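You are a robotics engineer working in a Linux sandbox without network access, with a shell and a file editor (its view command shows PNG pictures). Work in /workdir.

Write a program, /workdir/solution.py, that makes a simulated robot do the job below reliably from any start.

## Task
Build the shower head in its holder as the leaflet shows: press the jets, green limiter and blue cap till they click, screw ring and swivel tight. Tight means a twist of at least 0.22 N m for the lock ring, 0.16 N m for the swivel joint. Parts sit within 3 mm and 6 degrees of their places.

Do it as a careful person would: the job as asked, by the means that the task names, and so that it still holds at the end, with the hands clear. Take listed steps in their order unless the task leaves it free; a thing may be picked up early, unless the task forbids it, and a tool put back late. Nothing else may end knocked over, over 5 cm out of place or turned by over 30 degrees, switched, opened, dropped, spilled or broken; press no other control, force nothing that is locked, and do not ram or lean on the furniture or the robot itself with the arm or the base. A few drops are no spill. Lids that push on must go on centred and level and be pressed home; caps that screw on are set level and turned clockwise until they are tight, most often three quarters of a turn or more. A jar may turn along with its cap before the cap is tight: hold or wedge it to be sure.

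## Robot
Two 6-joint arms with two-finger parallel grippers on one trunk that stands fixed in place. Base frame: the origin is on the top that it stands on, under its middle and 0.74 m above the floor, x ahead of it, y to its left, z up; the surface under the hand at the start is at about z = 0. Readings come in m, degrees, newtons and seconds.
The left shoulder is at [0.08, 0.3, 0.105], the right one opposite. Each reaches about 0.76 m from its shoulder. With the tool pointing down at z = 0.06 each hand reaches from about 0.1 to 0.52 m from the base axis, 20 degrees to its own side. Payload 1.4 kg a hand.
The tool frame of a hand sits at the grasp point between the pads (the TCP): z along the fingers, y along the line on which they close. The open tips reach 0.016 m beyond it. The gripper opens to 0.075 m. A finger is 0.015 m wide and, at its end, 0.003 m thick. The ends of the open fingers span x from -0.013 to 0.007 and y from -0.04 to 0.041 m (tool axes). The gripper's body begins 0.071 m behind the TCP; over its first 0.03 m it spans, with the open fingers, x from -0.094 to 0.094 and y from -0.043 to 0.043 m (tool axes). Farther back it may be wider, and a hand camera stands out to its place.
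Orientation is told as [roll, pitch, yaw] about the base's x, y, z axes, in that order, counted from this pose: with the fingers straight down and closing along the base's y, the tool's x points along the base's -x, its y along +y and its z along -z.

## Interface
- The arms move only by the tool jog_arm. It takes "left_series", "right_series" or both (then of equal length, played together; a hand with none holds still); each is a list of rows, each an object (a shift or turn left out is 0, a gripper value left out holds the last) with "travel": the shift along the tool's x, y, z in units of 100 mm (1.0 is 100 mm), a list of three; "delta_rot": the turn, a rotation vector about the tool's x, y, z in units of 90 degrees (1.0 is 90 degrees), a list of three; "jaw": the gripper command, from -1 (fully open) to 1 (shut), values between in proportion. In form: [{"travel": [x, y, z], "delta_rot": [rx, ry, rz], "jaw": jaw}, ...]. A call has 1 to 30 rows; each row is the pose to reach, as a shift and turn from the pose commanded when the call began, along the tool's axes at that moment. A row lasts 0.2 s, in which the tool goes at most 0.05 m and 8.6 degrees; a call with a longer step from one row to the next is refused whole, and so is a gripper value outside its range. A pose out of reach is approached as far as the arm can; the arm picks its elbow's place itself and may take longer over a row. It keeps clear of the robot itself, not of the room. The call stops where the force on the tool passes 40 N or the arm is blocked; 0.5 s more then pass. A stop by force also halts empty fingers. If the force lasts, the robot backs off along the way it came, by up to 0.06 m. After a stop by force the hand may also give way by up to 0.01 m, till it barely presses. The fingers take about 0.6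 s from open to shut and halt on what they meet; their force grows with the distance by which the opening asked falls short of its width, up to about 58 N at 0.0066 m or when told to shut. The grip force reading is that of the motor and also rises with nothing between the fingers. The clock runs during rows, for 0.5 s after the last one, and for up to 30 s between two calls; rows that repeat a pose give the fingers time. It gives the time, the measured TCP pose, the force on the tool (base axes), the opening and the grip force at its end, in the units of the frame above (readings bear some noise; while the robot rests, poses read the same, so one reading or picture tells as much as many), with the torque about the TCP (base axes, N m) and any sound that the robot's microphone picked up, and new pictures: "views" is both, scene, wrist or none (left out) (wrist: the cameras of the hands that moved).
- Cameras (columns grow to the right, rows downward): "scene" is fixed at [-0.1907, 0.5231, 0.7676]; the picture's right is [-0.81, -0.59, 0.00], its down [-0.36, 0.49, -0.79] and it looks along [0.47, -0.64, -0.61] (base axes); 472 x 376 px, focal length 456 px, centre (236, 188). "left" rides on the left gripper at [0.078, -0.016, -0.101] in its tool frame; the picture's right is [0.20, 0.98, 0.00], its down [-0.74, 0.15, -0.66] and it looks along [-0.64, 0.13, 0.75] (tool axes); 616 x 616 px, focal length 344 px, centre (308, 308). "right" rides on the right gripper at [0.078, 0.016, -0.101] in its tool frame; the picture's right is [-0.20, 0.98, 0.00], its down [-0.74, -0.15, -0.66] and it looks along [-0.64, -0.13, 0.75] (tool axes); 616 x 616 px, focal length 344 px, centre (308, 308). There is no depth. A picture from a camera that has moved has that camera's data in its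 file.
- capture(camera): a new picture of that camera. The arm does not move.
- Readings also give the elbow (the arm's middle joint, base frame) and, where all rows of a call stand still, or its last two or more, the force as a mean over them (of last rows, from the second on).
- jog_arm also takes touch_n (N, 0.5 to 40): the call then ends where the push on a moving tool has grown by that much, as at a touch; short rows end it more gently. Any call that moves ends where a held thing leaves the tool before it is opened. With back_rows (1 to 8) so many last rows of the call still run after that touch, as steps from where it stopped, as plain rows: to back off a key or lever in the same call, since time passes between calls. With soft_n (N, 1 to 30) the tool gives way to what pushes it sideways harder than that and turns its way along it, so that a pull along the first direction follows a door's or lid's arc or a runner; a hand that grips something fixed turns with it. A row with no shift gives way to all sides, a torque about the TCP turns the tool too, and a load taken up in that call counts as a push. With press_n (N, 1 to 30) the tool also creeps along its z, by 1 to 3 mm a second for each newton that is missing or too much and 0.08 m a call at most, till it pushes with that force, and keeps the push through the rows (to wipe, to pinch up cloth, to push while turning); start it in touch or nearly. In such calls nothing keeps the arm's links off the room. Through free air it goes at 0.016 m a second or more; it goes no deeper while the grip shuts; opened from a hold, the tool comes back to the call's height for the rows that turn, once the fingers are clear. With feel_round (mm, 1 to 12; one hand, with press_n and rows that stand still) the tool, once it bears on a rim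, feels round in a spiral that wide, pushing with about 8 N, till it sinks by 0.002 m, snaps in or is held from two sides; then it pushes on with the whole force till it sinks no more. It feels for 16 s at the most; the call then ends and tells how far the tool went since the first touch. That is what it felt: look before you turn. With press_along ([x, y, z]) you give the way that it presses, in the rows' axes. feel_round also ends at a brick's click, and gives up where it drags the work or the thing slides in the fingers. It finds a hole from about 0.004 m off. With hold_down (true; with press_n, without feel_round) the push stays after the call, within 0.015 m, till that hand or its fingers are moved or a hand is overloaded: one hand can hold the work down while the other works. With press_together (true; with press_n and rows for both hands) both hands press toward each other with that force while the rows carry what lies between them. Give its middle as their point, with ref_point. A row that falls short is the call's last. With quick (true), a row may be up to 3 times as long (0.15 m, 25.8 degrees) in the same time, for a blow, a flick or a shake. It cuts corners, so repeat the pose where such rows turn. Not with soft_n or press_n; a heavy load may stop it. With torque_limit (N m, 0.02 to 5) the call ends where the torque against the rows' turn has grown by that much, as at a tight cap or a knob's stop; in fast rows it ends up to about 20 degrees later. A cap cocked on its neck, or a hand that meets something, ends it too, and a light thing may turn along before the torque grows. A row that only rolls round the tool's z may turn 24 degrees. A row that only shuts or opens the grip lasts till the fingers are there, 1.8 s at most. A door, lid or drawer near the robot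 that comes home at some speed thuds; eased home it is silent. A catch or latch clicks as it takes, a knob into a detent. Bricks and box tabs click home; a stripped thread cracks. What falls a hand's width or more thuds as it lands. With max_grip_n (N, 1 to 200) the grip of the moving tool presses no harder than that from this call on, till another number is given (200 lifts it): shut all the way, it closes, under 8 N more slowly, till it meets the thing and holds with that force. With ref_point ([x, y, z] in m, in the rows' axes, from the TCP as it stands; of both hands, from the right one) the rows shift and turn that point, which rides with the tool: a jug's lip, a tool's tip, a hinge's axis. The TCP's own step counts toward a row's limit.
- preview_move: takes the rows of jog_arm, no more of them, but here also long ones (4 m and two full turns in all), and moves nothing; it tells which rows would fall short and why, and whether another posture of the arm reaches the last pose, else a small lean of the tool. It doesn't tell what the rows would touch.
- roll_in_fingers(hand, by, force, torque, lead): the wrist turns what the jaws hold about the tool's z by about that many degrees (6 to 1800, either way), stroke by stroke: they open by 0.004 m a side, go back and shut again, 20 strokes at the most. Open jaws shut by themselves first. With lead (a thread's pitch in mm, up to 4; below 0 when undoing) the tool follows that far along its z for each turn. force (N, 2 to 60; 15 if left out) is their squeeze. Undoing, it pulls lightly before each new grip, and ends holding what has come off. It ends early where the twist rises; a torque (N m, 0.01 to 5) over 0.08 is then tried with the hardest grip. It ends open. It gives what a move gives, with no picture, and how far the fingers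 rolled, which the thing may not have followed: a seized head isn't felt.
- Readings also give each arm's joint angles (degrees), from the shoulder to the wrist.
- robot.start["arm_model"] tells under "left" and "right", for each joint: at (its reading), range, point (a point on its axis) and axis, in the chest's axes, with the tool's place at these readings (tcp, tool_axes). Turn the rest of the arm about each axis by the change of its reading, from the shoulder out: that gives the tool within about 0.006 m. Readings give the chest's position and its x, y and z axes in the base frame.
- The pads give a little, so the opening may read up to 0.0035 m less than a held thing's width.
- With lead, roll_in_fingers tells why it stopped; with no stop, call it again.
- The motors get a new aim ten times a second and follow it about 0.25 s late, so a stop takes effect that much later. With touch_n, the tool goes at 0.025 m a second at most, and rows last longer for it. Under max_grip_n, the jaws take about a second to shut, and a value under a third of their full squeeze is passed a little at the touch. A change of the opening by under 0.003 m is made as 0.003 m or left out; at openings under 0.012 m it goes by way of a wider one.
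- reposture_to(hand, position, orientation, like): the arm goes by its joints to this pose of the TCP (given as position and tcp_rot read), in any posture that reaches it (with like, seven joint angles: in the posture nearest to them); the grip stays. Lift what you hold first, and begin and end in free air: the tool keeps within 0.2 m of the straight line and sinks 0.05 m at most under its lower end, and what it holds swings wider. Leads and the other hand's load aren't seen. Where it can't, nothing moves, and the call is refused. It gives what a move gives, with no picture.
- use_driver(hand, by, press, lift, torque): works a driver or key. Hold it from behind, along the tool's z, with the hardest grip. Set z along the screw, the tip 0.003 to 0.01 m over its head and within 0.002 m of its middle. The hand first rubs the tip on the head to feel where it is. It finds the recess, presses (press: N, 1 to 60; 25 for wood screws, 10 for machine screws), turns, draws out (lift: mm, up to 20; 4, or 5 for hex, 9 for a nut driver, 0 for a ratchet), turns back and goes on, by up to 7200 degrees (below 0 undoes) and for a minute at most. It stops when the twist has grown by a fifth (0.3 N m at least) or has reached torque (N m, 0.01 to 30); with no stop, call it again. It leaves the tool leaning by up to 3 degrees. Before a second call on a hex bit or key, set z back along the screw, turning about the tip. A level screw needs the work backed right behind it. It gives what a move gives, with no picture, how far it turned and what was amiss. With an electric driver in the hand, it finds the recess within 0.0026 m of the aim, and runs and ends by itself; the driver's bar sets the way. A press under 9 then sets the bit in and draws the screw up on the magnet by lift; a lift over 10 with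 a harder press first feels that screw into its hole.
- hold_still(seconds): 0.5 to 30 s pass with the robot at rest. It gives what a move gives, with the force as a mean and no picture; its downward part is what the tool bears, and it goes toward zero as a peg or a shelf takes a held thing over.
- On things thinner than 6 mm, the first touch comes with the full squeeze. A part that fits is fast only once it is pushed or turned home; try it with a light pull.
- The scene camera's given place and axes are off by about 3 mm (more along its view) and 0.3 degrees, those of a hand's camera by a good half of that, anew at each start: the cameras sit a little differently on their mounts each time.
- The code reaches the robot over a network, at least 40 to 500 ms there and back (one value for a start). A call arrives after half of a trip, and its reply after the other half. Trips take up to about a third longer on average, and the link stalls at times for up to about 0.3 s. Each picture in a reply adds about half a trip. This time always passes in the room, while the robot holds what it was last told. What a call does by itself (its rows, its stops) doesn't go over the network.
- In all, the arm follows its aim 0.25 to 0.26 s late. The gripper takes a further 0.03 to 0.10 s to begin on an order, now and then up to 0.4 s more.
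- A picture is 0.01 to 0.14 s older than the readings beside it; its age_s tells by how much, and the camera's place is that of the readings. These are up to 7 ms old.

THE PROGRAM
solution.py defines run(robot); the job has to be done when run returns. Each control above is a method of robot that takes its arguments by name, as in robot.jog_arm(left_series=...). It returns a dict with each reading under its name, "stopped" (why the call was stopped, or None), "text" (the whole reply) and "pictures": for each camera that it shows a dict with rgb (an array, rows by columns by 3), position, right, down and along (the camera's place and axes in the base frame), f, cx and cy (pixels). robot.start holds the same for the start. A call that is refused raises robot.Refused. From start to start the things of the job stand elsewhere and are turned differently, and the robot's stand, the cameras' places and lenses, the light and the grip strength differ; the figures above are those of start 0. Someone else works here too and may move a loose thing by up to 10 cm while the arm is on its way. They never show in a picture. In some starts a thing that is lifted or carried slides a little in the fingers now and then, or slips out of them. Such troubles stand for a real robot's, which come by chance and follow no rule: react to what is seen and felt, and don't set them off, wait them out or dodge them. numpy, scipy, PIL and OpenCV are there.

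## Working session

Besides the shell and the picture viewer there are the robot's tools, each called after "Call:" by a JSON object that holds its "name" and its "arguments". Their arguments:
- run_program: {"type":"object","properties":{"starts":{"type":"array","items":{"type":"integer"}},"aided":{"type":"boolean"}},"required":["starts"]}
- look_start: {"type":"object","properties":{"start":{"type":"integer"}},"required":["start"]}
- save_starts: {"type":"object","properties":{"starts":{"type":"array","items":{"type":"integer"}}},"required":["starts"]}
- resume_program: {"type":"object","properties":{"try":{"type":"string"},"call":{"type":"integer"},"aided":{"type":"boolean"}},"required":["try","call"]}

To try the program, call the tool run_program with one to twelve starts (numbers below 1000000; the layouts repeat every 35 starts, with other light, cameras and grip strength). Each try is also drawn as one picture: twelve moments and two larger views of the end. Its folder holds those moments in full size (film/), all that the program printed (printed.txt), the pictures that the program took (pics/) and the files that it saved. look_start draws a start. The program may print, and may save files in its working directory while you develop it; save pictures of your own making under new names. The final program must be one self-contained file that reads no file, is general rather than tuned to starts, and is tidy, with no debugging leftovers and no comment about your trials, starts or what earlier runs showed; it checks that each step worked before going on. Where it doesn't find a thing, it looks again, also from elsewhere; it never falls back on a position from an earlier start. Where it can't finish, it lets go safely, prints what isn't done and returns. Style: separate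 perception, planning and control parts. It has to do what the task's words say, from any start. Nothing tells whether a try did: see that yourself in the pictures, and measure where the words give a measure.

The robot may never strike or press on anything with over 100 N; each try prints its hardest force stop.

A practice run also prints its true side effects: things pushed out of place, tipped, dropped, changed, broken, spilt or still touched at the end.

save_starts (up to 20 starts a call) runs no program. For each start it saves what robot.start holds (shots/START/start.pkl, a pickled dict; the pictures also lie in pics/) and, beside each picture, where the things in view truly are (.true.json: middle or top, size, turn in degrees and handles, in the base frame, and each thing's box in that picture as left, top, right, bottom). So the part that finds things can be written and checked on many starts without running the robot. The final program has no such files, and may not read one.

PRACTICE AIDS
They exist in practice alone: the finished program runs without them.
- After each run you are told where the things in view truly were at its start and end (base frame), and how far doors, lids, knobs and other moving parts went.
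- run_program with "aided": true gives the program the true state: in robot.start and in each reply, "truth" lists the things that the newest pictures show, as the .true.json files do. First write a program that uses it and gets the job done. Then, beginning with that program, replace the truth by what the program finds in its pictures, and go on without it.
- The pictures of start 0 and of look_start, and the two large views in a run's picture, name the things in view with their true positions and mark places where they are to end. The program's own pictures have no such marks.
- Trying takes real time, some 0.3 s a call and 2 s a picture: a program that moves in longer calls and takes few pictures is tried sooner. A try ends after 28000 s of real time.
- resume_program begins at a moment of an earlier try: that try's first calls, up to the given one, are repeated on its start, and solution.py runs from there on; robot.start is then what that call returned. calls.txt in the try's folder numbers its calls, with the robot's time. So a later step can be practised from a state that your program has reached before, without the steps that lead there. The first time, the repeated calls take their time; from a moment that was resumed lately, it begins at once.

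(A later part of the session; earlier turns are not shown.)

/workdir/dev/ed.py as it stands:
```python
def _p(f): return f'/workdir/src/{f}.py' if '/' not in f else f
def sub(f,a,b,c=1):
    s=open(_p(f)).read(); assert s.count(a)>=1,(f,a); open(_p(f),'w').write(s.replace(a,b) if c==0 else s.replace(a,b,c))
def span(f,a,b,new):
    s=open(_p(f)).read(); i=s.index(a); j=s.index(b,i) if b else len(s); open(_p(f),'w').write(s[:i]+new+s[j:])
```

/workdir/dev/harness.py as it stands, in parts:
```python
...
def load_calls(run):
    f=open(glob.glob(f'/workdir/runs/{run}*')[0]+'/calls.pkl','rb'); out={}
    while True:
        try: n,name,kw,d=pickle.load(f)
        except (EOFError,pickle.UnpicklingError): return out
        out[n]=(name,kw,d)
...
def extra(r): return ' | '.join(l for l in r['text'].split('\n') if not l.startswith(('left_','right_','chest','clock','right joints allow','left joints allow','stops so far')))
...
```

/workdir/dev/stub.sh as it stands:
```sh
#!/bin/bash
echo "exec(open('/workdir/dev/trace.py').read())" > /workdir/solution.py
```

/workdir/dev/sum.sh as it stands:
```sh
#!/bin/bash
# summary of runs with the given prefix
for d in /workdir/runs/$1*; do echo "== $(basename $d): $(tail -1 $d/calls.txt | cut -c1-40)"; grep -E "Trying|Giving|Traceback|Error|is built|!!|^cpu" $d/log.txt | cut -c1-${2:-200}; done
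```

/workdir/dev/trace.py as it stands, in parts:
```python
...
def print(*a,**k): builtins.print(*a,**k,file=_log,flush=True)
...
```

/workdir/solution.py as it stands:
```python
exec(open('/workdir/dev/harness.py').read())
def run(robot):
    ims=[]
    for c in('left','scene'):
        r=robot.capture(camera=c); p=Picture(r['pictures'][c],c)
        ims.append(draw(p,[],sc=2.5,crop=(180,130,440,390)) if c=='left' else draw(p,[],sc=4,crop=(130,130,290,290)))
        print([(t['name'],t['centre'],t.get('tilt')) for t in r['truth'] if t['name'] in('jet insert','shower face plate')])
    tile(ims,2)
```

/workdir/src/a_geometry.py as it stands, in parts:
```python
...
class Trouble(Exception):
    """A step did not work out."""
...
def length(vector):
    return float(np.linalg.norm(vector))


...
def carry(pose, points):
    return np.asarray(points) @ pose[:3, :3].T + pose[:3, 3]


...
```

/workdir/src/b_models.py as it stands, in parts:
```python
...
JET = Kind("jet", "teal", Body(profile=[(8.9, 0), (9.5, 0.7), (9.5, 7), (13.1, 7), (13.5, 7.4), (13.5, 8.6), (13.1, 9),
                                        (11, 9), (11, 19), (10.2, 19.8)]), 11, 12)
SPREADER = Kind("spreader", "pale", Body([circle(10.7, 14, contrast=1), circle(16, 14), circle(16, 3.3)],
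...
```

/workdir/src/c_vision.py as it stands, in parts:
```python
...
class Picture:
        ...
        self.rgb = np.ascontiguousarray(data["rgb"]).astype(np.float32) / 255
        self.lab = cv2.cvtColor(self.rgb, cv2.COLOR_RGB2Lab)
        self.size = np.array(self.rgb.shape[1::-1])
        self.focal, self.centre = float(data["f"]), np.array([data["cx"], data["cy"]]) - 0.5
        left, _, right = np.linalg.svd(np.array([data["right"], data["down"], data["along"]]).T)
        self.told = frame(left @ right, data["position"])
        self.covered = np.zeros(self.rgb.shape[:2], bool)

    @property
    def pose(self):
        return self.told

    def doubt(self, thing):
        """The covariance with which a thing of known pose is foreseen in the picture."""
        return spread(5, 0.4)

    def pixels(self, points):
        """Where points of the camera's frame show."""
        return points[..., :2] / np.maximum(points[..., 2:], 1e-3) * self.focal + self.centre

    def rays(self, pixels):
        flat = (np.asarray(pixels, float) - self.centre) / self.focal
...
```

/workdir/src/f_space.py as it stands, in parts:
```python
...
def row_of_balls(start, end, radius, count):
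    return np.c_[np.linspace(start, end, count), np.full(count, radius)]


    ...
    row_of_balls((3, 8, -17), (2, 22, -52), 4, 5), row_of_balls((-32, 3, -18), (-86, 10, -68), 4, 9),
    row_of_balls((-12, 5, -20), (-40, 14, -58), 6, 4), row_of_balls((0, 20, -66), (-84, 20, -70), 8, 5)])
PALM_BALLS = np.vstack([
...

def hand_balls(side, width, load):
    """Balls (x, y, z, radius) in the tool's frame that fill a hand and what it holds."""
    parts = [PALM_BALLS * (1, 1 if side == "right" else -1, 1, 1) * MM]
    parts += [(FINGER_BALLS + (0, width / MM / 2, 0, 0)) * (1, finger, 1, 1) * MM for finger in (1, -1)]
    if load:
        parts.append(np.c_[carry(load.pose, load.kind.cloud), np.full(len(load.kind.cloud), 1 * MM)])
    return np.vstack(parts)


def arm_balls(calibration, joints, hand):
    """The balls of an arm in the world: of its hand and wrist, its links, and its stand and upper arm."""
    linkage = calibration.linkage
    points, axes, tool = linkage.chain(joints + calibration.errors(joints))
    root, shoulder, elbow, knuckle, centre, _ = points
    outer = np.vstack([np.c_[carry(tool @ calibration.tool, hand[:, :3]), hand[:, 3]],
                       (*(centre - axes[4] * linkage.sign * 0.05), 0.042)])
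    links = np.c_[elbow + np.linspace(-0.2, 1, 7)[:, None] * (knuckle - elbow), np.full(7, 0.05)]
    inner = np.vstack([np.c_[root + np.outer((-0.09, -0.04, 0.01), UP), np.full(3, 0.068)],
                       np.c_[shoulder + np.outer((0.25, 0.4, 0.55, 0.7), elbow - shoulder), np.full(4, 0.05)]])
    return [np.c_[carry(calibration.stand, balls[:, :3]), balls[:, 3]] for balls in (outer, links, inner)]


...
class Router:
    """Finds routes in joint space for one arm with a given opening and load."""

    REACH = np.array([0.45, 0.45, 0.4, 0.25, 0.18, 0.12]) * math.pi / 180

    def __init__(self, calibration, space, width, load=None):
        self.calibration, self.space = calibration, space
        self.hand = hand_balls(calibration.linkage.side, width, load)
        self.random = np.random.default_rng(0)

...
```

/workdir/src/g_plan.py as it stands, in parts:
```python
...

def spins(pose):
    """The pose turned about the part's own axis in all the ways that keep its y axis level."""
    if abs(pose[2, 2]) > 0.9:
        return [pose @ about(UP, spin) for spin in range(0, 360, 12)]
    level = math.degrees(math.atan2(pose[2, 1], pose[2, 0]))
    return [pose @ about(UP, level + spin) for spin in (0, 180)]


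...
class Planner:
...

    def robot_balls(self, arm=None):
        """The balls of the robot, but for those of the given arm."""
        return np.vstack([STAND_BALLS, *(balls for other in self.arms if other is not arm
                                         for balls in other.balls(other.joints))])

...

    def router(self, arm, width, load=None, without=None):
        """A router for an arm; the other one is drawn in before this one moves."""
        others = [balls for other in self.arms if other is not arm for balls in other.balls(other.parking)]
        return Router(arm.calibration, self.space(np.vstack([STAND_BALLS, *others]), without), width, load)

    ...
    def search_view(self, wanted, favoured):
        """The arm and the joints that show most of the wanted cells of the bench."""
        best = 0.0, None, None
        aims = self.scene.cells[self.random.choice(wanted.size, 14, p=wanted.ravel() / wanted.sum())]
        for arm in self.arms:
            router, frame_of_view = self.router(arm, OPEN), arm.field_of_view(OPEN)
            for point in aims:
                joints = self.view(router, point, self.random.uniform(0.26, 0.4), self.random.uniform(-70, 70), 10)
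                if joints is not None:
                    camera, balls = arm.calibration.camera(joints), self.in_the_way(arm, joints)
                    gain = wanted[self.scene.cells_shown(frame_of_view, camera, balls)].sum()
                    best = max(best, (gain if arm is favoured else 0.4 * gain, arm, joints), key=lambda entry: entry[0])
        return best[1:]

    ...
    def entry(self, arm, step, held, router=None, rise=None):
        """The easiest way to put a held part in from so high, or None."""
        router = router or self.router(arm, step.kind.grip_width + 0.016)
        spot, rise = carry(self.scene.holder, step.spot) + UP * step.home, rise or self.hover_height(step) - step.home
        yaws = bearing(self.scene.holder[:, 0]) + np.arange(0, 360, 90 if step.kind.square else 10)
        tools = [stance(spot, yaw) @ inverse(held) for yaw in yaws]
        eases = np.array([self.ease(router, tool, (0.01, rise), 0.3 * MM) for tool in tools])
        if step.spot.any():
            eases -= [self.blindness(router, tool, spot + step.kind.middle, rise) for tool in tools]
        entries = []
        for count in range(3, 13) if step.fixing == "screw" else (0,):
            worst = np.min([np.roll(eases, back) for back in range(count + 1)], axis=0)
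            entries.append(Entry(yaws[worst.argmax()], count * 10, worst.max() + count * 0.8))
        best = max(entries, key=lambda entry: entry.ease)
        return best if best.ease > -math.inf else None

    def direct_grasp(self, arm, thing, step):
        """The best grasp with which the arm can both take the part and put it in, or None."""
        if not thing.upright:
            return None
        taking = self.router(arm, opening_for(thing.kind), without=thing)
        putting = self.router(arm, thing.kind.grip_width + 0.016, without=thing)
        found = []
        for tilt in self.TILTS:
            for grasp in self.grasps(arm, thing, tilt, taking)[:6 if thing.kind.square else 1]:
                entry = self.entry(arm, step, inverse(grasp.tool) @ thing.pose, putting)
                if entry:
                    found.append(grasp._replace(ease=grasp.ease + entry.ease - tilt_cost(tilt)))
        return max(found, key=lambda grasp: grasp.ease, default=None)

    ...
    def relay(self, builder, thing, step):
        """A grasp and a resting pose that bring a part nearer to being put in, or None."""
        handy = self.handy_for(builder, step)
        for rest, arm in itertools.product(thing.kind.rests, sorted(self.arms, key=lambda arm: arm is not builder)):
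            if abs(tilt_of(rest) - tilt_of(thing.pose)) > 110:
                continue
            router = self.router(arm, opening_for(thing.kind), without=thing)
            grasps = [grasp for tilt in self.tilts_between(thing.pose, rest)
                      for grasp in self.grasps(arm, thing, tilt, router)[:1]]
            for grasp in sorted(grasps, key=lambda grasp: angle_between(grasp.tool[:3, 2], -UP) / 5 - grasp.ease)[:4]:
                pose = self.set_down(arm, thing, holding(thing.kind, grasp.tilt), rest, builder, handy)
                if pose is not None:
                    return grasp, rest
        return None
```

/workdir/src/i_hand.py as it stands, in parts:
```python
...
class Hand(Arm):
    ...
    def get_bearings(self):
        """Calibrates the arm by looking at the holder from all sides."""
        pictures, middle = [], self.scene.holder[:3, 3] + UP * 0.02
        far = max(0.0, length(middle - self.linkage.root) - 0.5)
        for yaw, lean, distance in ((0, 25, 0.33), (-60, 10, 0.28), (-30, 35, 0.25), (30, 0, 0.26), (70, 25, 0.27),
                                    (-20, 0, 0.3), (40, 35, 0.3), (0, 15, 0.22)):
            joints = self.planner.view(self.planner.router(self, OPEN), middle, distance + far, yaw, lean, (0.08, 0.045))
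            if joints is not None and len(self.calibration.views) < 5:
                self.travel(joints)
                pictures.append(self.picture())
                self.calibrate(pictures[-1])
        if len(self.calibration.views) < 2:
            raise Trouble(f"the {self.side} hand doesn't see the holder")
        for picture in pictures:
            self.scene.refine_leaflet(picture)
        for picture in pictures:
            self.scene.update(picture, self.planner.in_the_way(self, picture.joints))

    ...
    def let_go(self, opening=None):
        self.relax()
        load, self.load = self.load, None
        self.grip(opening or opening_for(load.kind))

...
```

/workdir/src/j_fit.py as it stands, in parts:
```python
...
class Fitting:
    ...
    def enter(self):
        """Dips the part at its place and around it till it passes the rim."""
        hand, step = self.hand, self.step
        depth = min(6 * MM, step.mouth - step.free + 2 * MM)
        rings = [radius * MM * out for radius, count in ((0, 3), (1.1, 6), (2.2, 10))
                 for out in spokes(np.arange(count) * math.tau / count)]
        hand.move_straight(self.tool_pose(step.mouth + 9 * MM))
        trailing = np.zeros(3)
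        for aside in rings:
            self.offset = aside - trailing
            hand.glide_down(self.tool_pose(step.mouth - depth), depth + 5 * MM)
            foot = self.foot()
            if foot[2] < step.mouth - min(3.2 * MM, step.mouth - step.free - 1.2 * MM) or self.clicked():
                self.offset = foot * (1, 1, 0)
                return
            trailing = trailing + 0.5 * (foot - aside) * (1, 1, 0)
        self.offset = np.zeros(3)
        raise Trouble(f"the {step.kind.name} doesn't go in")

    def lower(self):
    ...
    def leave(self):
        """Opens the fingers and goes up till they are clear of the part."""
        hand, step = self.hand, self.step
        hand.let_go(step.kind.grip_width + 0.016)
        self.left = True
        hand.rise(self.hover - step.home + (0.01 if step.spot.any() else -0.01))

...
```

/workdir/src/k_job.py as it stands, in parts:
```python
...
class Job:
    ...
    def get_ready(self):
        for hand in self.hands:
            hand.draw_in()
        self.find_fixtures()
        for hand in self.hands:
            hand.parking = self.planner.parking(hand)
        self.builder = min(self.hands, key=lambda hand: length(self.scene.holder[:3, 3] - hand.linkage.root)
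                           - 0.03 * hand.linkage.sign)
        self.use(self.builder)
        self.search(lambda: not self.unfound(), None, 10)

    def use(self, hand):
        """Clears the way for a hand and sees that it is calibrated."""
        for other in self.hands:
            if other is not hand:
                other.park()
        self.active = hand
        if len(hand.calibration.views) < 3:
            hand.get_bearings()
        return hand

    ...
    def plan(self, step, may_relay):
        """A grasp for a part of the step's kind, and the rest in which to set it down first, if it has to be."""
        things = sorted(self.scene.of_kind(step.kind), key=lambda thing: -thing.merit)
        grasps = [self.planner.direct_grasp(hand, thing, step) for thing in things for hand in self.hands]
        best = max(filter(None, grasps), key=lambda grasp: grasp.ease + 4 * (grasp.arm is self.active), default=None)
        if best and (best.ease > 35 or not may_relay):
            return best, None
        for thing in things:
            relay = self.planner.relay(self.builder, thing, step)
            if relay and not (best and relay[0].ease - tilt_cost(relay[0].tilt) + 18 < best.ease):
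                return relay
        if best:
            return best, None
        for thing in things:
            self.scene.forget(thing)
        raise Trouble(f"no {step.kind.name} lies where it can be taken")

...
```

```bash
cd /workdir; export OMP_NUM_THREADS=1; mkdir -p old/v6; cp src/*.py old/v6/; cat > /tmp/e.py <<'E'
exec(open('/workdir/dev/ed.py').read())
sub('f_space','''    row_of_balls((-12, 5, -20), (-40, 14, -58), 6, 4), row_of_balls((0, 20, -66), (-84, 20, -70), 8, 5)])''',
'''    row_of_balls((-12, 5, -20), (-40, 14, -58), 6, 4), row_of_balls((0, 20, -66), (-84, 20, -70), 8, 5),
    row_of_balls((3, 3, -16), (5, 3, -64), 4, 6), row_of_balls((4, 12, -36), (5, 12, -60), 4, 3)])''')
span('f_space','def hand_balls','def arm_balls','''def hand_balls(side, widths, load):
    """Balls (x, y, z, radius) in the tool's frame that fill a hand, at one or more openings, and what it holds."""
    parts = [PALM_BALLS * (1, 1 if side == "right" else -1, 1, 1) * MM]
    parts += [(FINGER_BALLS + (0, width / MM / 2, 0, 0)) * (1, finger, 1, 1) * MM
              for width in np.atleast_1d(widths) for finger in (1, -1)]
    if load:
        parts.append(np.c_[carry(load.pose, load.kind.cloud), np.full(len(load.kind.cloud), 1 * MM)])
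    return np.vstack(parts)


''')
sub('f_space','''    """Finds routes in joint space for one arm with a given opening and load."""''','''    """Finds routes in joint space for one arm with given openings and a given load."""''')
sub('f_space','space, width, load=None):','space, widths, load=None):')
sub('f_space','calibration.linkage.side, width, load)','calibration.linkage.side, widths, load)')
sub('g_plan','''def spins(pose):''','''def widths_in_place(kind):
    """The openings that the fingers have while they hold a part in its place and let go of it."""
    return kind.grip_width, kind.grip_width + 0.016


def spins(pose):''')
sub('g_plan','def router(self, arm, width, load=None, without=None):','def router(self, arm, widths, load=None, without=None):')
sub('g_plan','without), width, load)','without), widths, load)')
sub('g_plan','router = router or self.router(arm, step.kind.grip_width + 0.016)','router = router or self.router(arm, widths_in_place(step.kind))')
sub('g_plan','putting = self.router(arm, thing.kind.grip_width + 0.016, without=thing)','putting = self.router(arm, widths_in_place(thing.kind), without=thing)')
sub('j_fit','hand.let_go(step.kind.grip_width + 0.016)','hand.let_go(max(widths_in_place(step.kind)))')
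sub('j_fit','''            trailing = trailing + 0.5 * (foot - aside) * (1, 1, 0)
''','''            trailing = trailing + 0.5 * (foot - aside) * (1, 1, 0)
            if length(trailing) > 5 * MM:
                break
''')
sub('b_models','(10.2, 19.8)]), 11, 12)','(10.2, 19.8)]), 11, 12.7)')
sub('k_job','''        self.builder = min(self.hands, key=lambda hand: length(self.scene.holder[:3, 3] - hand.linkage.root)
                           - 0.03 * hand.linkage.sign)
        self.use(self.builder)
''','''        self.hands.sort(key=lambda hand: length(self.scene.holder[:3, 3] - hand.linkage.root))
        for hand in self.hands:
            self.use(hand).get_bearings()
        self.able = [hand for hand in self.hands if len(hand.calibration.views) > 1]
        if not self.able:
            raise Trouble("neither hand sees the holder")
        self.builder = self.able[0]
''')
sub('k_job','''        """Clears the way for a hand and sees that it is calibrated."""''','''        """Clears the way for a hand."""''')
sub('k_job','''        if len(hand.calibration.views) < 3:
            hand.get_bearings()
''','')
sub('i_hand','''        if len(self.calibration.views) < 2:
            raise Trouble(f"the {self.side} hand doesn't see the holder")
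''','')
sub('k_job','''        self.able = [hand for hand in self.hands if len(hand.calibration.views) > 1]
        if not self.able:
            raise Trouble("neither hand sees the holder")
        self.builder = self.able[0]
''','''        if not self.planner.able:
            raise Trouble("neither hand sees the holder")
        self.builder = self.planner.able[0]
''')
sub('k_job','for thing in things for hand in self.hands]','for thing in things for hand in self.planner.able]')
sub('g_plan','''    def robot_balls(self, arm=None):''','''    @property
    def able(self):
        """The arms that are calibrated."""
        return [arm for arm in self.arms if len(arm.calibration.views) > 1]

    def robot_balls(self, arm=None):''')
sub('g_plan','''        for arm in self.arms:
            router, frame_of_view''','''        for arm in self.able:
            router, frame_of_view''')
sub('g_plan','sorted(self.arms, key=lambda arm: arm is not builder)','sorted(self.able, key=lambda arm: arm is not builder)')
sub('k_job','''        self.hands.sort(key=lambda hand: length(self.scene.holder[:3, 3] - hand.linkage.root))''','''        self.hands.sort(key=lambda hand: length(self.scene.holder[:3, 3] - hand.linkage.root) - 0.03 * hand.linkage.sign)''')
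E
python3 /tmp/e.py; sed -n 1,20p dev/lib.py | cut -c1-200; dev/stub.sh
```

```text
"""dev loader: executes the source files into one namespace"""
import glob,pickle,sys,os,time,json
for _f in sorted(glob.glob('/workdir/src/*.py')): exec(compile(open(_f).read(),_f,'exec'))
np.set_printoptions(suppress=True,linewidth=200,precision=2)
def draw(pic,items,sc=3,crop='auto',gamma=0.7,text=None,pad=12):
    im=cv2.resize((255*pic.rgb[:,:,::-1]**gamma).astype(np.uint8),None,fx=sc,fy=sc,interpolation=cv2.INTER_CUBIC); U=[]
    for it in items:
        t=Trace(pic,*it)
        if not t.count: continue
        off,cl=t.offsets(2); U.append(t.pixels)
        for uv,o,c in zip(t.pixels,off,cl):
            cv2.circle(im,tuple(np.rint(((uv+.5)*sc-.5)*4).astype(int)),5,(0,255,0) if abs(o)<.7 and c>.3 else (0,0,255),-1,cv2.LINE_AA,2)
    if isinstance(crop,str) and U:
        u=np.vstack(U); lo=np.maximum(u.min(0)-pad,0)*sc; hi=(u.max(0)+pad)*sc; im=im[int(lo[1]):int(hi[1]),int(lo[0]):int(hi[0])]
    elif crop is not None and not isinstance(crop,str): im=im[int(crop[1]*sc):int(crop[3]*sc),int(crop[0]*sc):int(crop[2]*sc)]
    im=np.ascontiguousarray(im[::-1,::-1] if pic.size[0]==616 else im)
    if text: cv2.putText(im,text,(4,18),0,0.6,(0,255,255),2)
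    return im
def tile(ims,cols,size=None,name='a',texts=None):
    if size: ims=[cv2.resize(i,None,fx=size/max(i.shape[:2]),fy=size/max(i.shape[:2]),interpolation=cv2.INTER_AREA) for i in ims]
```

Call:
{"name": "run_program", "arguments": {"starts": [13,14,15,16,17,19,20,21], "aided": true}}

```text
start 13: the program ran to its end; ended at 761 s after 370 calls; force stops 0; side effects: sh jet2 is still touched; picture: runs/034_start13/film.png
truly, at the start (base frame, m): water spreader middle [0.479, 0.082, 0.007], turned 137.0 degrees; back shell middle [0.367, -0.385, 0.024], turned 101.0 degrees; grit filter middle [0.43, -0.189, 0.011], turned -114.0 degrees; jet insert middle [0.308, 0.078, 0.01], turned -138.0 degrees; jet insert middle [0.128, -0.123, 0.01], turned -173.0 degrees; jet insert middle [0.372, -0.076, 0.01], turned -57.0 degrees; jet insert middle [0.163, -0.183, 0.01], turned 99.0 degrees; lock ring middle [0.21, -0.355, 0.006], turned -170.0 degrees; swivel joint middle [0.16, -0.256, 0.016], turned -59.0 degrees; dust cap middle [0.225, 0.168, 0.009], turned 93.0 degrees; shower face plate middle [0.31, -0.208, 0.053], turned -90.0 degrees; leaflet middle [0.578, -0.211, 0.133], turned -87.0 degrees
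truly, at the end (base frame, m): water spreader middle [0.479, 0.082, 0.007], turned 137.0 degrees; back shell middle [0.367, -0.385, 0.024], turned 101.0 degrees; grit filter middle [0.43, -0.189, 0.011], turned -114.0 degrees; jet insert middle [0.308, 0.078, 0.01], turned -138.0 degrees; jet insert middle [0.277, -0.173, 0.027], turned -77.0 degrees; jet insert middle [0.194, -0.341, 0.227], turned -112.0 degrees; jet insert middle [0.344, -0.174, 0.023], turned 23.0 degrees; lock ring middle [0.21, -0.355, 0.006], turned -170.0 degrees; flow limiter middle [0.211, -0.53, 0.008], turned 19.0 degrees; swivel joint middle [0.16, -0.256, 0.016], turned -59.0 degrees; dust cap middle [0.225, 0.168, 0.009], turned 93.0 degrees; shower face plate middle [0.31, -0.208, 0.053], turned -90.0 degrees; leaflet middle [0.578, -0.211, 0.133], turned -87.0 degrees

start 14: the program ran to its end; ended at 1049 s after 433 calls; force stops 0; side effects: none; picture: runs/034_start14/film.png
truly, at the start (base frame, m): water spreader middle [0.263, 0.267, 0.007], turned 51.0 degrees; back shell middle [0.54, -0.142, 0.024], turned 143.0 degrees; grit filter middle [0.314, 0.136, 0.011], turned 82.0 degrees; jet insert middle [0.196, 0.119, 0.01], turned -179.0 degrees; jet insert middle [0.164, 0.183, 0.01], turned 12.0 degrees; jet insert middle [0.192, -0.065, 0.01], turned -174.0 degrees; jet insert middle [0.119, -0.127, 0.01], turned 168.0 degrees; lock ring middle [0.318, -0.212, 0.006], turned -160.0 degrees; flow limiter middle [0.384, -0.222, 0.008], turned 26.0 degrees; swivel joint middle [0.636, -0.317, 0.016], turned -160.0 degrees; dust cap middle [0.036, 0.12, 0.009], turned -18.0 degrees; shower face plate middle [0.367, -0.07, 0.053], turned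 -45.0 degrees; leaflet middle [0.549, 0.113, 0.133], turned -45.0 degrees
truly, at the end (base frame, m): back shell middle [0.366, -0.07, 0.044], turned 134.0 degrees; lock ring middle [0.367, -0.07, 0.074], turned -102.0 degrees; swivel joint middle [0.367, -0.07, 0.111], turned -36.0 degrees; dust cap middle [0.367, -0.07, 0.142], turned -4.0 degrees; shower face plate middle [0.367, -0.07, 0.053], turned -46.0 degrees; leaflet middle [0.549, 0.113, 0.133], turned -45.0 degrees

start 15: the program ran to its end; ended at 946 s after 402 calls; force stops 0; side effects: none; picture: runs/034_start15/film.png
truly, at the start (base frame, m): water spreader middle [0.467, 0.104, 0.007], turned 142.0 degrees; back shell middle [0.34, -0.569, 0.024], turned 122.0 degrees; grit filter middle [0.233, -0.099, 0.011], turned -167.0 degrees; jet insert middle [0.468, -0.119, 0.01], turned 148.0 degrees; jet insert middle [0.276, 0.103, 0.01], turned -8.0 degrees; jet insert middle [0.339, 0.115, 0.01], turned 111.0 degrees; jet insert middle [0.249, -0.291, 0.01], turned 28.0 degrees; lock ring middle [0.493, -0.292, 0.006], turned -66.0 degrees; flow limiter middle [0.503, -0.201, 0.008], turned -34.0 degrees; swivel joint middle [0.187, -0.42, 0.016], turned -94.0 degrees; dust cap middle [0.163, 0.082, 0.009], turned -111.0 degrees; shower face plate middle [0.36, -0.208, 0.053], turned -90.0 degrees; leaflet middle [0.651, -0.271, 0.133], turned -91.0 degrees
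truly, at the end (base frame, m): water spreader middle [0.359, -0.208, 0.041], turned 113.0 degrees; back shell middle [0.36, -0.208, 0.044], turned 179.0 degrees; grit filter middle [0.36, -0.209, 0.137], turned 166.0 degrees; jet insert middle [0.327, -0.174, 0.023], turned -117.0 degrees; jet insert middle [0.325, -0.242, 0.023], turned -62.0 degrees; jet insert middle [0.393, -0.243, 0.023], turned 169.0 degrees; jet insert middle [0.394, -0.175, 0.023], turned 71.0 degrees; lock ring middle [0.36, -0.208, 0.074], turned 0.0 degrees; swivel joint middle [0.36, -0.208, 0.111], turned -100.0 degrees; dust cap middle [0.36, -0.208, 0.142], turned -163.0 degrees; shower face plate middle [0.36, -0.208, 0.053], turned -91.0 degrees

start 16: the program ran to its end; ended at 1385 s after 621 calls; force stops 0; side effects: none; picture: runs/034_start16/film.png
truly, at the start (base frame, m): water spreader middle [0.464, 0.314, 0.007], turned -115.0 degrees; back shell middle [0.318, -0.2, 0.024], turned 92.0 degrees; grit filter middle [0.423, 0.143, 0.011], turned 18.0 degrees; jet insert middle [0.411, 0.185, 0.01], turned -163.0 degrees; jet insert middle [0.314, 0.137, 0.01], turned 78.0 degrees; jet insert middle [0.356, 0.296, 0.01], turned 78.0 degrees; jet insert middle [0.195, -0.041, 0.01], turned 50.0 degrees; lock ring middle [0.175, 0.101, 0.006], turned -156.0 degrees; flow limiter middle [0.22, -0.202, 0.008], turned 33.0 degrees; swivel joint middle [0.47, -0.13, 0.016], turned 89.0 degrees; dust cap middle [0.247, 0.249, 0.009], turned -109.0 degrees; shower face plate middle [0.36, -0.008, 0.053], turned -90.0 degrees; leaflet middle [0.627, 0.015, 0.133], turned -89.0 degrees
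truly, at the end (base frame, m): back shell middle [0.36, -0.008, 0.044], turned 89.0 degrees; lock ring middle [0.36, -0.008, 0.074], turned -152.0 degrees; swivel joint middle [0.36, -0.008, 0.111], turned -103.0 degrees; dust cap middle [0.36, -0.008, 0.142], turned -161.0 degrees

start 17: the program ran to its end; ended at 205 s after 109 calls; force stops 0; side effects: none; picture: runs/034_start17/film.png
truly, at the start (base frame, m): water spreader middle [0.326, 0.069, 0.007], turned 73.0 degrees; back shell middle [0.392, -0.366, 0.024], turned -60.0 degrees; grit filter middle [0.44, 0.179, 0.011], turned 157.0 degrees; jet insert middle [0.487, -0.086, 0.01], turned -15.0 degrees; jet insert middle [0.332, 0.266, 0.01], turned 42.0 degrees; jet insert middle [0.492, -0.187, 0.01], turned -29.0 degrees; jet insert middle [0.184, -0.055, 0.01], turned 36.0 degrees; lock ring middle [0.219, -0.189, 0.006], turned -138.0 degrees; flow limiter middle [0.266, -0.308, 0.008], turned 17.0 degrees; swivel joint middle [0.354, -0.222, 0.016], turned 160.0 degrees; dust cap middle [0.456, 0.039, 0.009], turned -95.0 degrees; shower face plate middle [0.36, -0.108, 0.053], turned -90.0 degrees; leaflet middle [0.638, -0.088, 0.133], turned -92.0 degrees
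truly, at the end (base frame, m): water spreader middle [0.326, 0.069, 0.007], turned 73.0 degrees; back shell middle [0.392, -0.366, 0.024], turned -60.0 degrees; grit filter middle [0.44, 0.179, 0.011], turned 157.0 degrees; jet insert middle [0.325, -0.143, 0.023], turned -1.0 degrees; jet insert middle [0.29, 0.307, 0.01], turned 41.0 degrees; jet insert middle [0.325, -0.075, 0.023], turned 79.0 degrees; jet insert middle [0.393, -0.075, 0.023], turned -6.0 degrees; lock ring middle [0.219, -0.189, 0.006], turned -138.0 degrees; flow limiter middle [0.266, -0.308, 0.008], turned 17.0 degrees; swivel joint middle [0.354, -0.222, 0.016], turned 160.0 degrees; dust cap middle [0.456, 0.039, 0.009], turned -95.0 degrees; shower face plate middle [0.359, -0.109, 0.053], turned -90.0 degrees

start 19: the program ran to its end; ended at 689 s after 287 calls; force stops 0; side effects: none; picture: runs/034_start19/film.png
truly, at the start (base frame, m): water spreader middle [0.17, 0.015, 0.007], turned -28.0 degrees; back shell middle [0.336, -0.215, 0.024], turned -80.0 degrees; grit filter middle [0.493, 0.212, 0.011], turned -70.0 degrees; jet insert middle [0.444, 0.272, 0.01], turned -53.0 degrees; jet insert middle [0.458, 0.059, 0.01], turned -143.0 degrees; jet insert middle [0.389, 0.192, 0.01], turned 111.0 degrees; jet insert middle [0.305, 0.243, 0.01], turned -156.0 degrees; lock ring middle [0.272, -0.375, 0.006], turned -96.0 degrees; flow limiter middle [0.192, -0.156, 0.008], turned 108.0 degrees; swivel joint middle [0.466, -0.057, 0.016], turned -112.0 degrees; dust cap middle [0.205, 0.143, 0.009], turned -39.0 degrees; shower face plate middle [0.36, -0.008, 0.053], turned -90.0 degrees; leaflet middle [0.612, -0.035, 0.133], turned -88.0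 degrees
truly, at the end (base frame, m): back shell middle [0.359, -0.008, 0.044], turned -91.0 degrees; grit filter middle [0.493, 0.212, 0.011], turned -70.0 degrees; lock ring middle [0.36, -0.008, 0.074], turned 20.0 degrees; flow limiter middle [0.36, -0.008, 0.096], turned 123.0 degrees; swivel joint middle [0.466, -0.057, 0.016], turned -112.0 degrees; dust cap middle [0.205, 0.143, 0.009], turned -39.0 degrees; shower face plate middle [0.36, -0.008, 0.053], turned -91.0 degrees

start 20: the program ran to its end; ended at 424 s after 152 calls; force stops 0; side effects: none; picture: runs/034_start20/film.png
truly, at the start (base frame, m): water spreader middle [0.339, -0.09, 0.007], turned -86.0 degrees; back shell middle [0.358, -0.673, 0.024], turned -84.0 degrees; grit filter middle [0.355, -0.205, 0.011], turned -66.0 degrees; jet insert middle [0.158, -0.277, 0.01], turned -52.0 degrees; jet insert middle [0.133, -0.077, 0.01], turned -60.0 degrees; jet insert middle [0.378, -0.301, 0.01], turned 32.0 degrees; jet insert middle [0.319, 0.053, 0.01], turned 41.0 degrees; lock ring middle [0.304, -0.197, 0.006], turned 179.0 degrees; flow limiter middle [0.302, -0.523, 0.008], turned -94.0 degrees; swivel joint middle [0.121, -0.432, 0.016], turned 135.0 degrees; dust cap middle [0.133, -0.141, 0.009], turned 160.0 degrees; leaflet middle [0.524, -0.36, 0.133], turned -91.0 degrees; shower face plate middle [0.26, -0.308, 0.053], turned -90.0 degrees
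truly, at the end (base frame, m): water spreader middle [0.339, -0.09, 0.007], turned -86.0 degrees; back shell middle [0.358, -0.673, 0.024], turned -84.0 degrees; grit filter middle [0.355, -0.205, 0.011], turned -66.0 degrees; jet insert middle [0.158, -0.277, 0.01], turned -52.0 degrees; jet insert middle [0.293, -0.274, 0.023], turned -123.0 degrees; jet insert middle [0.225, -0.274, 0.023], turned 130.0 degrees; jet insert middle [0.225, -0.342, 0.023], turned 166.0 degrees; lock ring middle [0.304, -0.197, 0.006], turned 179.0 degrees; flow limiter middle [0.302, -0.523, 0.008], turned -94.0 degrees; swivel joint middle [0.121, -0.432, 0.016], turned 135.0 degrees; dust cap middle [0.133, -0.141, 0.009], turned 160.0 degrees; shower face plate middle [0.259, -0.308, 0.053], turned -90.0 degrees; leaflet middle [0.524, -0.36, 0.133], turned -91.0 degrees

start 21: the program ran to its end; ended at 952 s after 426 calls; force stops 0; side effects: none; picture: runs/034_start21/film.png
truly, at the start (base frame, m): water spreader middle [0.443, 0.031, 0.007], turned 99.0 degrees; back shell middle [0.316, -0.639, 0.024], turned 87.0 degrees; grit filter middle [0.266, 0.013, 0.011], turned 127.0 degrees; jet insert middle [0.199, -0.062, 0.01], turned 35.0 degrees; jet insert middle [0.23, -0.165, 0.01], turned -108.0 degrees; jet insert middle [0.185, -0.349, 0.01], turned 158.0 degrees; jet insert middle [0.172, 0.066, 0.01], turned -114.0 degrees; lock ring middle [0.273, -0.485, 0.006], turned -152.0 degrees; flow limiter middle [0.44, -0.38, 0.008], turned 94.0 degrees; swivel joint middle [0.45, -0.229, 0.016], turned 85.0 degrees; dust cap middle [0.313, -0.151, 0.009], turned 136.0 degrees; shower face plate middle [0.31, -0.308, 0.053], turned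 -90.0 degrees; leaflet middle [0.596, -0.297, 0.133], turned -89.0 degrees
truly, at the end (base frame, m): water spreader middle [0.31, -0.309, 0.041], turned 64.0 degrees; back shell middle [0.31, -0.308, 0.044], turned 179.0 degrees; grit filter middle [0.31, -0.308, 0.137], turned 66.0 degrees; jet insert middle [0.276, -0.274, 0.023], turned 73.0 degrees; jet insert middle [0.344, -0.275, 0.023], turned -136.0 degrees; jet insert middle [0.343, -0.343, 0.023], turned 161.0 degrees; lock ring middle [0.31, -0.308, 0.074], turned -68.0 degrees; flow limiter middle [0.31, -0.308, 0.096], turned 105.0 degrees; swivel joint middle [0.31, -0.308, 0.111], turned -81.0 degrees; dust cap middle [0.31, -0.308, 0.142], turned 99.0 degrees; shower face plate middle [0.31, -0.308, 0.053], turned -91.0 degrees; leaflet middle [0.596, -0.297, 0.133], turned -89.0 degrees
```

```bash
cd /workdir; dev/sum.sh 034 170
```

```text
== 034_start13: 370 761.2 s jog_arm
      #34 !! stopped in row 6 (right hand): the held thing left the tool; the commanded pose is now the measured one
Trying again: the jet slipped out of the fingers.
Trying again: the jet wasn't gripped as planned.
Trying again: the jet doesn't go in.
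Trying again: the jet doesn't go in.
Trying again: the jet doesn't go in.
Trying again: the jet doesn't go in.
Trying again: the jet doesn't go in.
Trying again: the jet doesn't go in.
Trying again: the jet doesn't go in.
Trying again: the jet doesn't go in.
Trying again: the jet doesn't go in.
Trying again: the jet doesn't go in.
Giving up: the jet doesn't go in. Not done: jet, jet, jet, spreader, shell, lock ring, limiter, swivel, filter, cap.
cpu 96
== 034_start14: 433 1049.2 s jog_arm
The shower head is built.
cpu 53
== 034_start15: 402 945.7 s jog_arm
The shower head is built.
cpu 50
== 034_start16: 621 1384.5 s jog_arm
Trying again: the swivel wasn't gripped as planned.
The shower head is built.
cpu 53
== 034_start17: 106 205.3 s jog_arm
Trying again: the jet has been moved.
      #86 !! right hand out of reach, approached as far as the arm can: row 2 (row 2: the arm would meet the other arm; short by 0.008 m and 0.0 degrees)
Trying again: the right arm was stopped on its way.
      #88 !! right hand out of reach, approached as far as the arm can: row 1 (row 1: the arm would meet the other arm; short by 0.021 m and 0.0 degrees)
Trying again: the right arm was stopped on its way.
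      #90 !! right hand out of reach, approached as far as the arm can: row 1 (row 1: the arm would meet the other arm; short by 0.017 m and 0.0 degrees)
Trying again: the right arm was stopped on its way.
      #92 !! right hand out of reach, approached as far as the arm can: row 1 (row 1: the arm would meet the other arm; short by 0.022 m and 0.0 degrees)
Trying again: the right arm was stopped on its way.
      #94 !! right hand out of reach, approached as far as the arm can: row 1 (row 1: the arm would meet the other arm; short by 0.021 m and 0.0 degrees)
Trying again: the right arm was stopped on its way.
      #96 !! right hand out of reach, approached as far as the arm can: row 1 (row 1: the arm would meet the other arm; short by 0.022 m and 0.0 degrees)
Trying again: the right arm was stopped on its way.
      #98 !! right hand out of reach, approached as far as the arm can: row 1 (row 1: the arm would meet the other arm; short by 0.023 m and 0.0 degrees)
Trying again: the right arm was stopped on its way.
      #100 !! right hand out of reach, approached as far as the arm can: row 1 (row 1: the arm would meet the other arm; short by 0.022 m and 0.0 degrees)
Trying again: the right arm was stopped on its way.
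      #102 !! right hand out of reach, approached as far as the arm can: row 1 (row 1: the arm would meet the other arm; short by 0.022 m and 0.0 degrees)
Trying again: the robot refused a move (it found no way there; nothing moved).
      #104 !! right hand out of reach, approached as far as the arm can: row 1 (row 1: the arm would meet the other arm; short by 0.024 m and 0.0 degrees)
Trying again: the robot refused a move (it found no way there; nothing moved).
      #106 !! right hand out of reach, approached as far as the arm can: row 1 (row 1: the arm would meet the other arm; short by 0.025 m and 0.0 degrees)
Trying again: the robot refused a move (it found no way there; nothing moved).
Giving up: the robot refused a move (it found no way there; nothing moved). Not done: jet, spreader, shell, lock ring, limiter, swivel, filter, cap.
cpu 29
== 034_start19: 287 688.9 s jog_arm
Trying again: the spreader has been moved.
Trying again: no swivel lies where it can be taken.
Trying again: no swivel lies where it can be taken.
Trying again: no swivel lies where it can be taken.
Trying again: no swivel lies where it can be taken.
Trying again: no swivel lies where it can be taken.
Trying again: no swivel lies where it can be taken.
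Trying again: the swivel isn't where it was seen.
Trying again: no swivel lies where it can be taken.
Trying again: no swivel lies where it can be taken.
Trying again: the swivel has been moved.
Trying again: no swivel lies where it can be taken.
Trying again: the swivel has been moved.
Giving up: the swivel has been moved. Not done: swivel, filter, cap.
cpu 59
== 034_start20: 152 424.3 s jog_arm
Trying again: no jet lies where it can be taken.
Trying again: no jet lies where it can be taken.
Trying again: no jet lies where it can be taken.
Trying again: no jet lies where it can be taken.
Trying again: no jet lies where it can be taken.
Trying again: no jet lies where it can be taken.
Trying again: no jet lies where it can be taken.
Trying again: no jet was found.
Trying again: no jet lies where it can be taken.
Trying again: no jet lies where it can be taken.
Trying again: no jet lies where it can be taken.
Trying again: no jet lies where it can be taken.
Giving up: no jet lies where it can be taken. Not done: jet, spreader, shell, lock ring, limiter, swivel, filter, cap.
cpu 66
== 034_start21: 426 952.0 s jog_arm
The shower head is built.
cpu 58
```

```bash
cd /workdir; export OMP_NUM_THREADS=1; head -70 runs/034_start13/log.txt | cut -c1-330; cat > /tmp/t.py <<'E'
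exec(open('/workdir/dev/harness.py').read())
C=load_calls('034_start13')
for n in range(28,38):
    name,kw,d=C[n]; print(n,name,len(kw.get('right_series',[])),d.get('right_position'),d.get('right_tcp_rot'),d.get('right_width'),d.get('right_grasp_force'),list(d['pictures']),extra(d))
E
python3 /tmp/t.py
```

```text
#8 settle holder (305 -212) -1.1 leaflet (278 8 0)
#13 get_bearings right views 5 off (-0.1 0.1 -0.6 -1.3 -0.6 -1.4) loose 6
#19 get_bearings left views 5 off (0.1 0.3 0.3 2.4 -1.4 -0.9) loose 10
#20 search True loc(-101 -147 6)39 jet(62 132 10)36 jet(-183 85 9)33 jet(-146 26 10)24 she(57 -175 24)28 fil(120 19 10)15 swi(-149 -49 16)36 lim(-98 -323 8)10 jet(-2 285 10)22 spr(170 288 6)39 cap(-85 375 9)39
#20 plan jet (-183 85 9) tilt0 0 by right tilt 0 ease 52.5 direct [4s]
#33 close_on (-0.4 -0.0 29.0) ax(0.1 0.0) q0.84/72 w 0.0203
      #34 !! stopped in row 6 (right hand): the held thing left the tool; the commanded pose is now the measured one
Trying again: the jet slipped out of the fingers.
#36 search True loc(-101 -147 6)39 jet(62 132 10)36 she(57 -175 24)28 fil(120 19 10)15 swi(-149 -49 16)36 lim(-98 -323 8)10 spr(170 288 6)39 cap(-85 375 9)39 jet(-147 26 10)39 jet(-180 96 10)14 jet(-2 289 10)23
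#36 plan jet (-180 96 10) tilt0 0 by right tilt 0 ease 52.5 direct [4s]
Trying again: the jet wasn't gripped as planned.
#46 search True loc(-101 -147 6)39 jet(62 132 10)36 she(57 -175 24)28 fil(120 19 10)15 swi(-149 -49 16)36 lim(-98 -323 8)10 spr(170 288 6)39 jet(-2 289 10)23 jet(-147 26 10)55 jet(-162 70 10)13 cap(-83 377 8)33
#46 plan jet (-162 70 10) tilt0 0 by right tilt 0 ease 51.8 direct [4s]
#53 close_on (-0.4 -0.0 28.8) ax(0.4 0.0) q0.52/70 w 0.0191
#54   load (-0.4 -0.0 28.8) ax(0.4 0.0) d(0.0 0.0 0.0) 0.0deg q0.19/42 0.27 w 0.0191
#55   load (-0.5 -0.0 28.6) ax(0.4 -0.0) d(-0.1 -0.0 -0.2) 0.0deg q0.31/39 0.21 w 0.0191
#55 sight_mark holder q0.85/273 guide q0.82/184 mark (-0.1 -0.4 -0.1) plate (0.0 0.0) 0.0
#56   load (-0.7 0.2 28.9) ax(0.3 0.1) d(-0.2 0.2 0.3) 0.1deg q0.38/39 0.20 w 0.0191
#56 line_up yaw -1 stroke 0 ease 26.0
#76 enter (0.9 0.4 -1.9) (0.0 -0.0 -2.0) (-0.8 0.1 -1.8) (0.7 -0.3 -2.1) (0.9 1.4 -3.1) (-0.8 -0.1 -2.1) (-0.8 0.5 -2.1) (0.7 -1.1 -1.9) (0.1 -0.1 -2.0) (1.8 1.0 -2.9) (1.9 0.9 -3.0) (0.0 1.3 -2.7) (-1.0 4.3 -2.3) (-0.6 0.8 -2.4) (-1.5 -0.9 -1.8) (-1.7 -1.2 -1.8) (-1.3 -0.9 -1.8) (0.1 -3.5 -1.5) (1.2 -1.4 -1.6)
Trying again: the jet doesn't go in.
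#78   load (-0.7 0.2 28.9) ax(0.3 0.1) d(0.0 0.0 0.0) 0.0deg q0.17/37 0.25 w 0.019
#82 put_down (-80 170 0) now jet(-76 166 10)21/0 T(-75 169 13)/104
#82 plan jet (-147 25 10) tilt0 0 by right tilt 0 ease 51.7 direct [4s]
#91 close_on (-0.4 0.0 28.4) ax(0.2 -0.0) q0.80/72 w 0.0205
#92   load (-0.3 0.0 28.5) ax(0.2 -0.0) d(0.1 0.0 0.1) 0.0deg q0.98/40 0.98 w 0.0205
#93   load (-0.1 0.1 28.1) ax(0.3 0.0) d(0.2 0.0 -0.3) 0.1deg q0.81/40 0.88 w 0.0204
#93 sight_mark holder q0.81/266 guide q0.81/184 mark (-0.4 -1.2 -0.0) plate (-0.0 -0.0) -0.0
#94   load (0.1 0.1 27.8) ax(0.3 0.0) d(0.2 0.0 -0.3) 0.1deg q0.86/40 0.86 w 0.0204
#94 line_up yaw -1 stroke 0 ease 26.0
#97 enter (0.1 1.0 -2.7) (0.7 0.9 -5.5)
#102 push True F [-0.7, -0.1, 17.0] (0.2 2.7 -2.0)
#106 sight_mark holder q0.75/268 guide q0.81/181 mark (-0.7 0.7 -0.1) plate (0.1 0.1) 0.1
#106 in_place jet True fast True h 0.2 q0.79/54 T(38 39 23)/0
#106 plan jet (-76 166 10) tilt0 0 by right tilt 0 ease 50.6 direct [3s]
#115 close_on (0.9 0.0 28.6) ax(0.2 -0.0) q0.30/72 w 0.0192
#116   load (-2.7 -0.1 25.3) ax(-2.4 -0.1) d(-3.6 -0.1 -3.3) 2.5deg q0.24/38 0.34 w 0.0191
#117   load (-1.8 -0.0 26.1) ax(-2.2 -0.0) d(1.0 0.1 0.9) 0.2deg q0.30/41 0.38 w 0.0191
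#117 sight_mark holder q0.82/230 guide q0.86/179 mark (0.3 0.2 -0.1) plate (0.0 0.1) 0.1
#118   load (-4.7 -0.0 27.6) ax(7.1 -0.0) d(-2.9 0.0 1.5) 9.3deg q0.30/41 0.40 w 0.0191
#119   load (-4.7 -0.0 27.6) ax(7.1 -0.0) d(0.0 0.0 0.0) 0.0deg q0.20/35 0.26 w 0.0191
#119 line_up yaw 79 stroke 0 ease 24.6
#121 enter (0.6 1.0 -4.3)
#129 push False F [-1.7, -0.6, 21.4] (-0.9 2.7 0.6)
#133 sight_mark holder q0.73/208 guide q0.75/136 mark (-0.2 -0.7 0.2) plate (-0.0 0.1) 0.3
#134 sight_mark holder q0.82/146 guide q0.81/78 mark (-0.1 -0.7 0.1) plate (0.0 0.0) 0.4
#134 in_place jet True fast False h 0.2 q0.48/79 T(-29 36 28)/70
#135 sight_mark holder q0.87/307 guide q0.87/211 mark (-0.1 0.1 -0.3) plate (-0.0 0.0) 0.4
#145 come_down tilt 0 stroke 0 q0.27/55 mark (-0.1 0.1 -0.3)
#153 push False F [0.1, -0.5, 32.7] (-3.8 -4.0 -0.9)
#157 sight_mark holder q0.91/254 guide q0.90/137 mark (-0.1 -0.1 -0.1) plate (-0.1 0.0) 0.4
#158 sight_mark holder q0.90/206 guide q0.88/106 mark (-0.1 0.1 0.4) plate (-0.2 0.0) 0.4
#158 in_place jet True fast False h 3.5 q0.50/68 T(-29 36 28)/71
#159 sight_mark holder q0.88/306 guide q0.88/211 mark (-0.3 1.7 -0.1) plate (-0.2 0.1) 0.4
#162 come_down tilt 0 stroke 0 q0.41/62 mark (1.1 2.7 0.8)
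#170 push False F [-1.2, 0.5, 32.1] (-2.2 -1.6 -1.6)
#174 sight_mark holder q0.91/258 guide q0.91/140 mark (-0.0 -0.0 -0.2) plate (-0.1 0.0) 0.4
#175 sight_mark holder q0.92/225 guide q0.90/112 mark (0.3 -0.4 0.2) plate (-0.2 0.0) 0.4
#176 sight_mark holder q0.91/192 guide q0.88/99 mark (-0.2 -0.4 -0.0) plate (-0.2 0.1) 0.4
#176 in_place jet False fast False h 3.5 q0.43/68 T(-29 37 28)/71
#186 search False swi(-149 -49 16)36 cap(-85 379 8)40 jet(61 134 10)32 jet(-1 287 10)37 she(56 -176 24)43 loc(-100 -147 6)28 lim(-100 -322 8)13 spr(171 291 7)31 fil(121 20 10)21 [7s]
#186 plan jet (61 134 10) tilt0 0 by right tilt 0 ease 49.5 direct
#193 close_on (-1.3 0.0 29.3) ax(0.3 -0.0) q0.84/74 w 0.0203
#194   load (-1.0 0.2 29.5) ax(0.3 0.1) d(0.3 0.2 0.2) 0.1deg q0.97/41 0.97 w 0.0203
#195   load (-0.8 0.1 29.4) ax(0.4 0.0) d(0.2 -0.0 -0.1) 0.1deg q0.63/41 0.63 w 0.0203
#195 sight_mark holder q0.80/243 guide q0.82/185 mark (0.0 0.5 -0.2) plate (-0.1 0.0) 0.3
#196   load (-0.8 0.2 29.4) ax(0.4 0.1) d(0.0 0.0 -0.0) 0.1deg q0.67/41 0.64 w 0.0203
#196 line_up yaw 80 stroke 0 ease 24.9
#200 enter (0.1 -4.1 18.1) (0.7 -5.1 17.9) (0.7 -5.3 17.8)
Trying again: the jet doesn't go in.
28 jog_arm 2 [0.1292, -0.1266, 0.0294] [0.5, 1.5, 59.8] 0.044 0.2 [] 
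29 jog_arm 9 [0.1304, -0.1267, 0.0347] [0.4, 1.1, 59.8] 0.044 0.1 [] 
30 jog_arm 2 [0.1299, -0.128, 0.0314] [0.4, 1.2, 59.8] 0.044 0.1 [] 
31 jog_arm 2 [0.1301, -0.1273, 0.0304] [0.4, 1.2, 59.8] 0.044 0.0 [] 
32 capture 0 None None None None ['right'] taken
33 jog_arm 2 [0.13, -0.1276, 0.03] [0.3, 1.3, 59.8] 0.0203 53.7 [] 
34 jog_arm 8 [0.1312, -0.1294, 0.068] [0.4, 1.5, 59.7] 0.0 41.7 ['right'] stopped in row 6 (right hand): the held thing left the tool; the commanded pose is now the measured one
35 jog_arm 7 [0.1322, -0.1306, 0.1159] [0.3, 1.8, 59.8] 0.0 41.6 [] 
36 jog_arm 12 [0.1787, -0.1376, 0.1586] [1.8, -9.6, 128.6] 0.0746 0.0 ['right'] 
37 jog_arm 9 [0.1352, -0.1167, 0.0797] [0.3, 1.4, 71.7] 0.0436 0.1 ['right'] 
```

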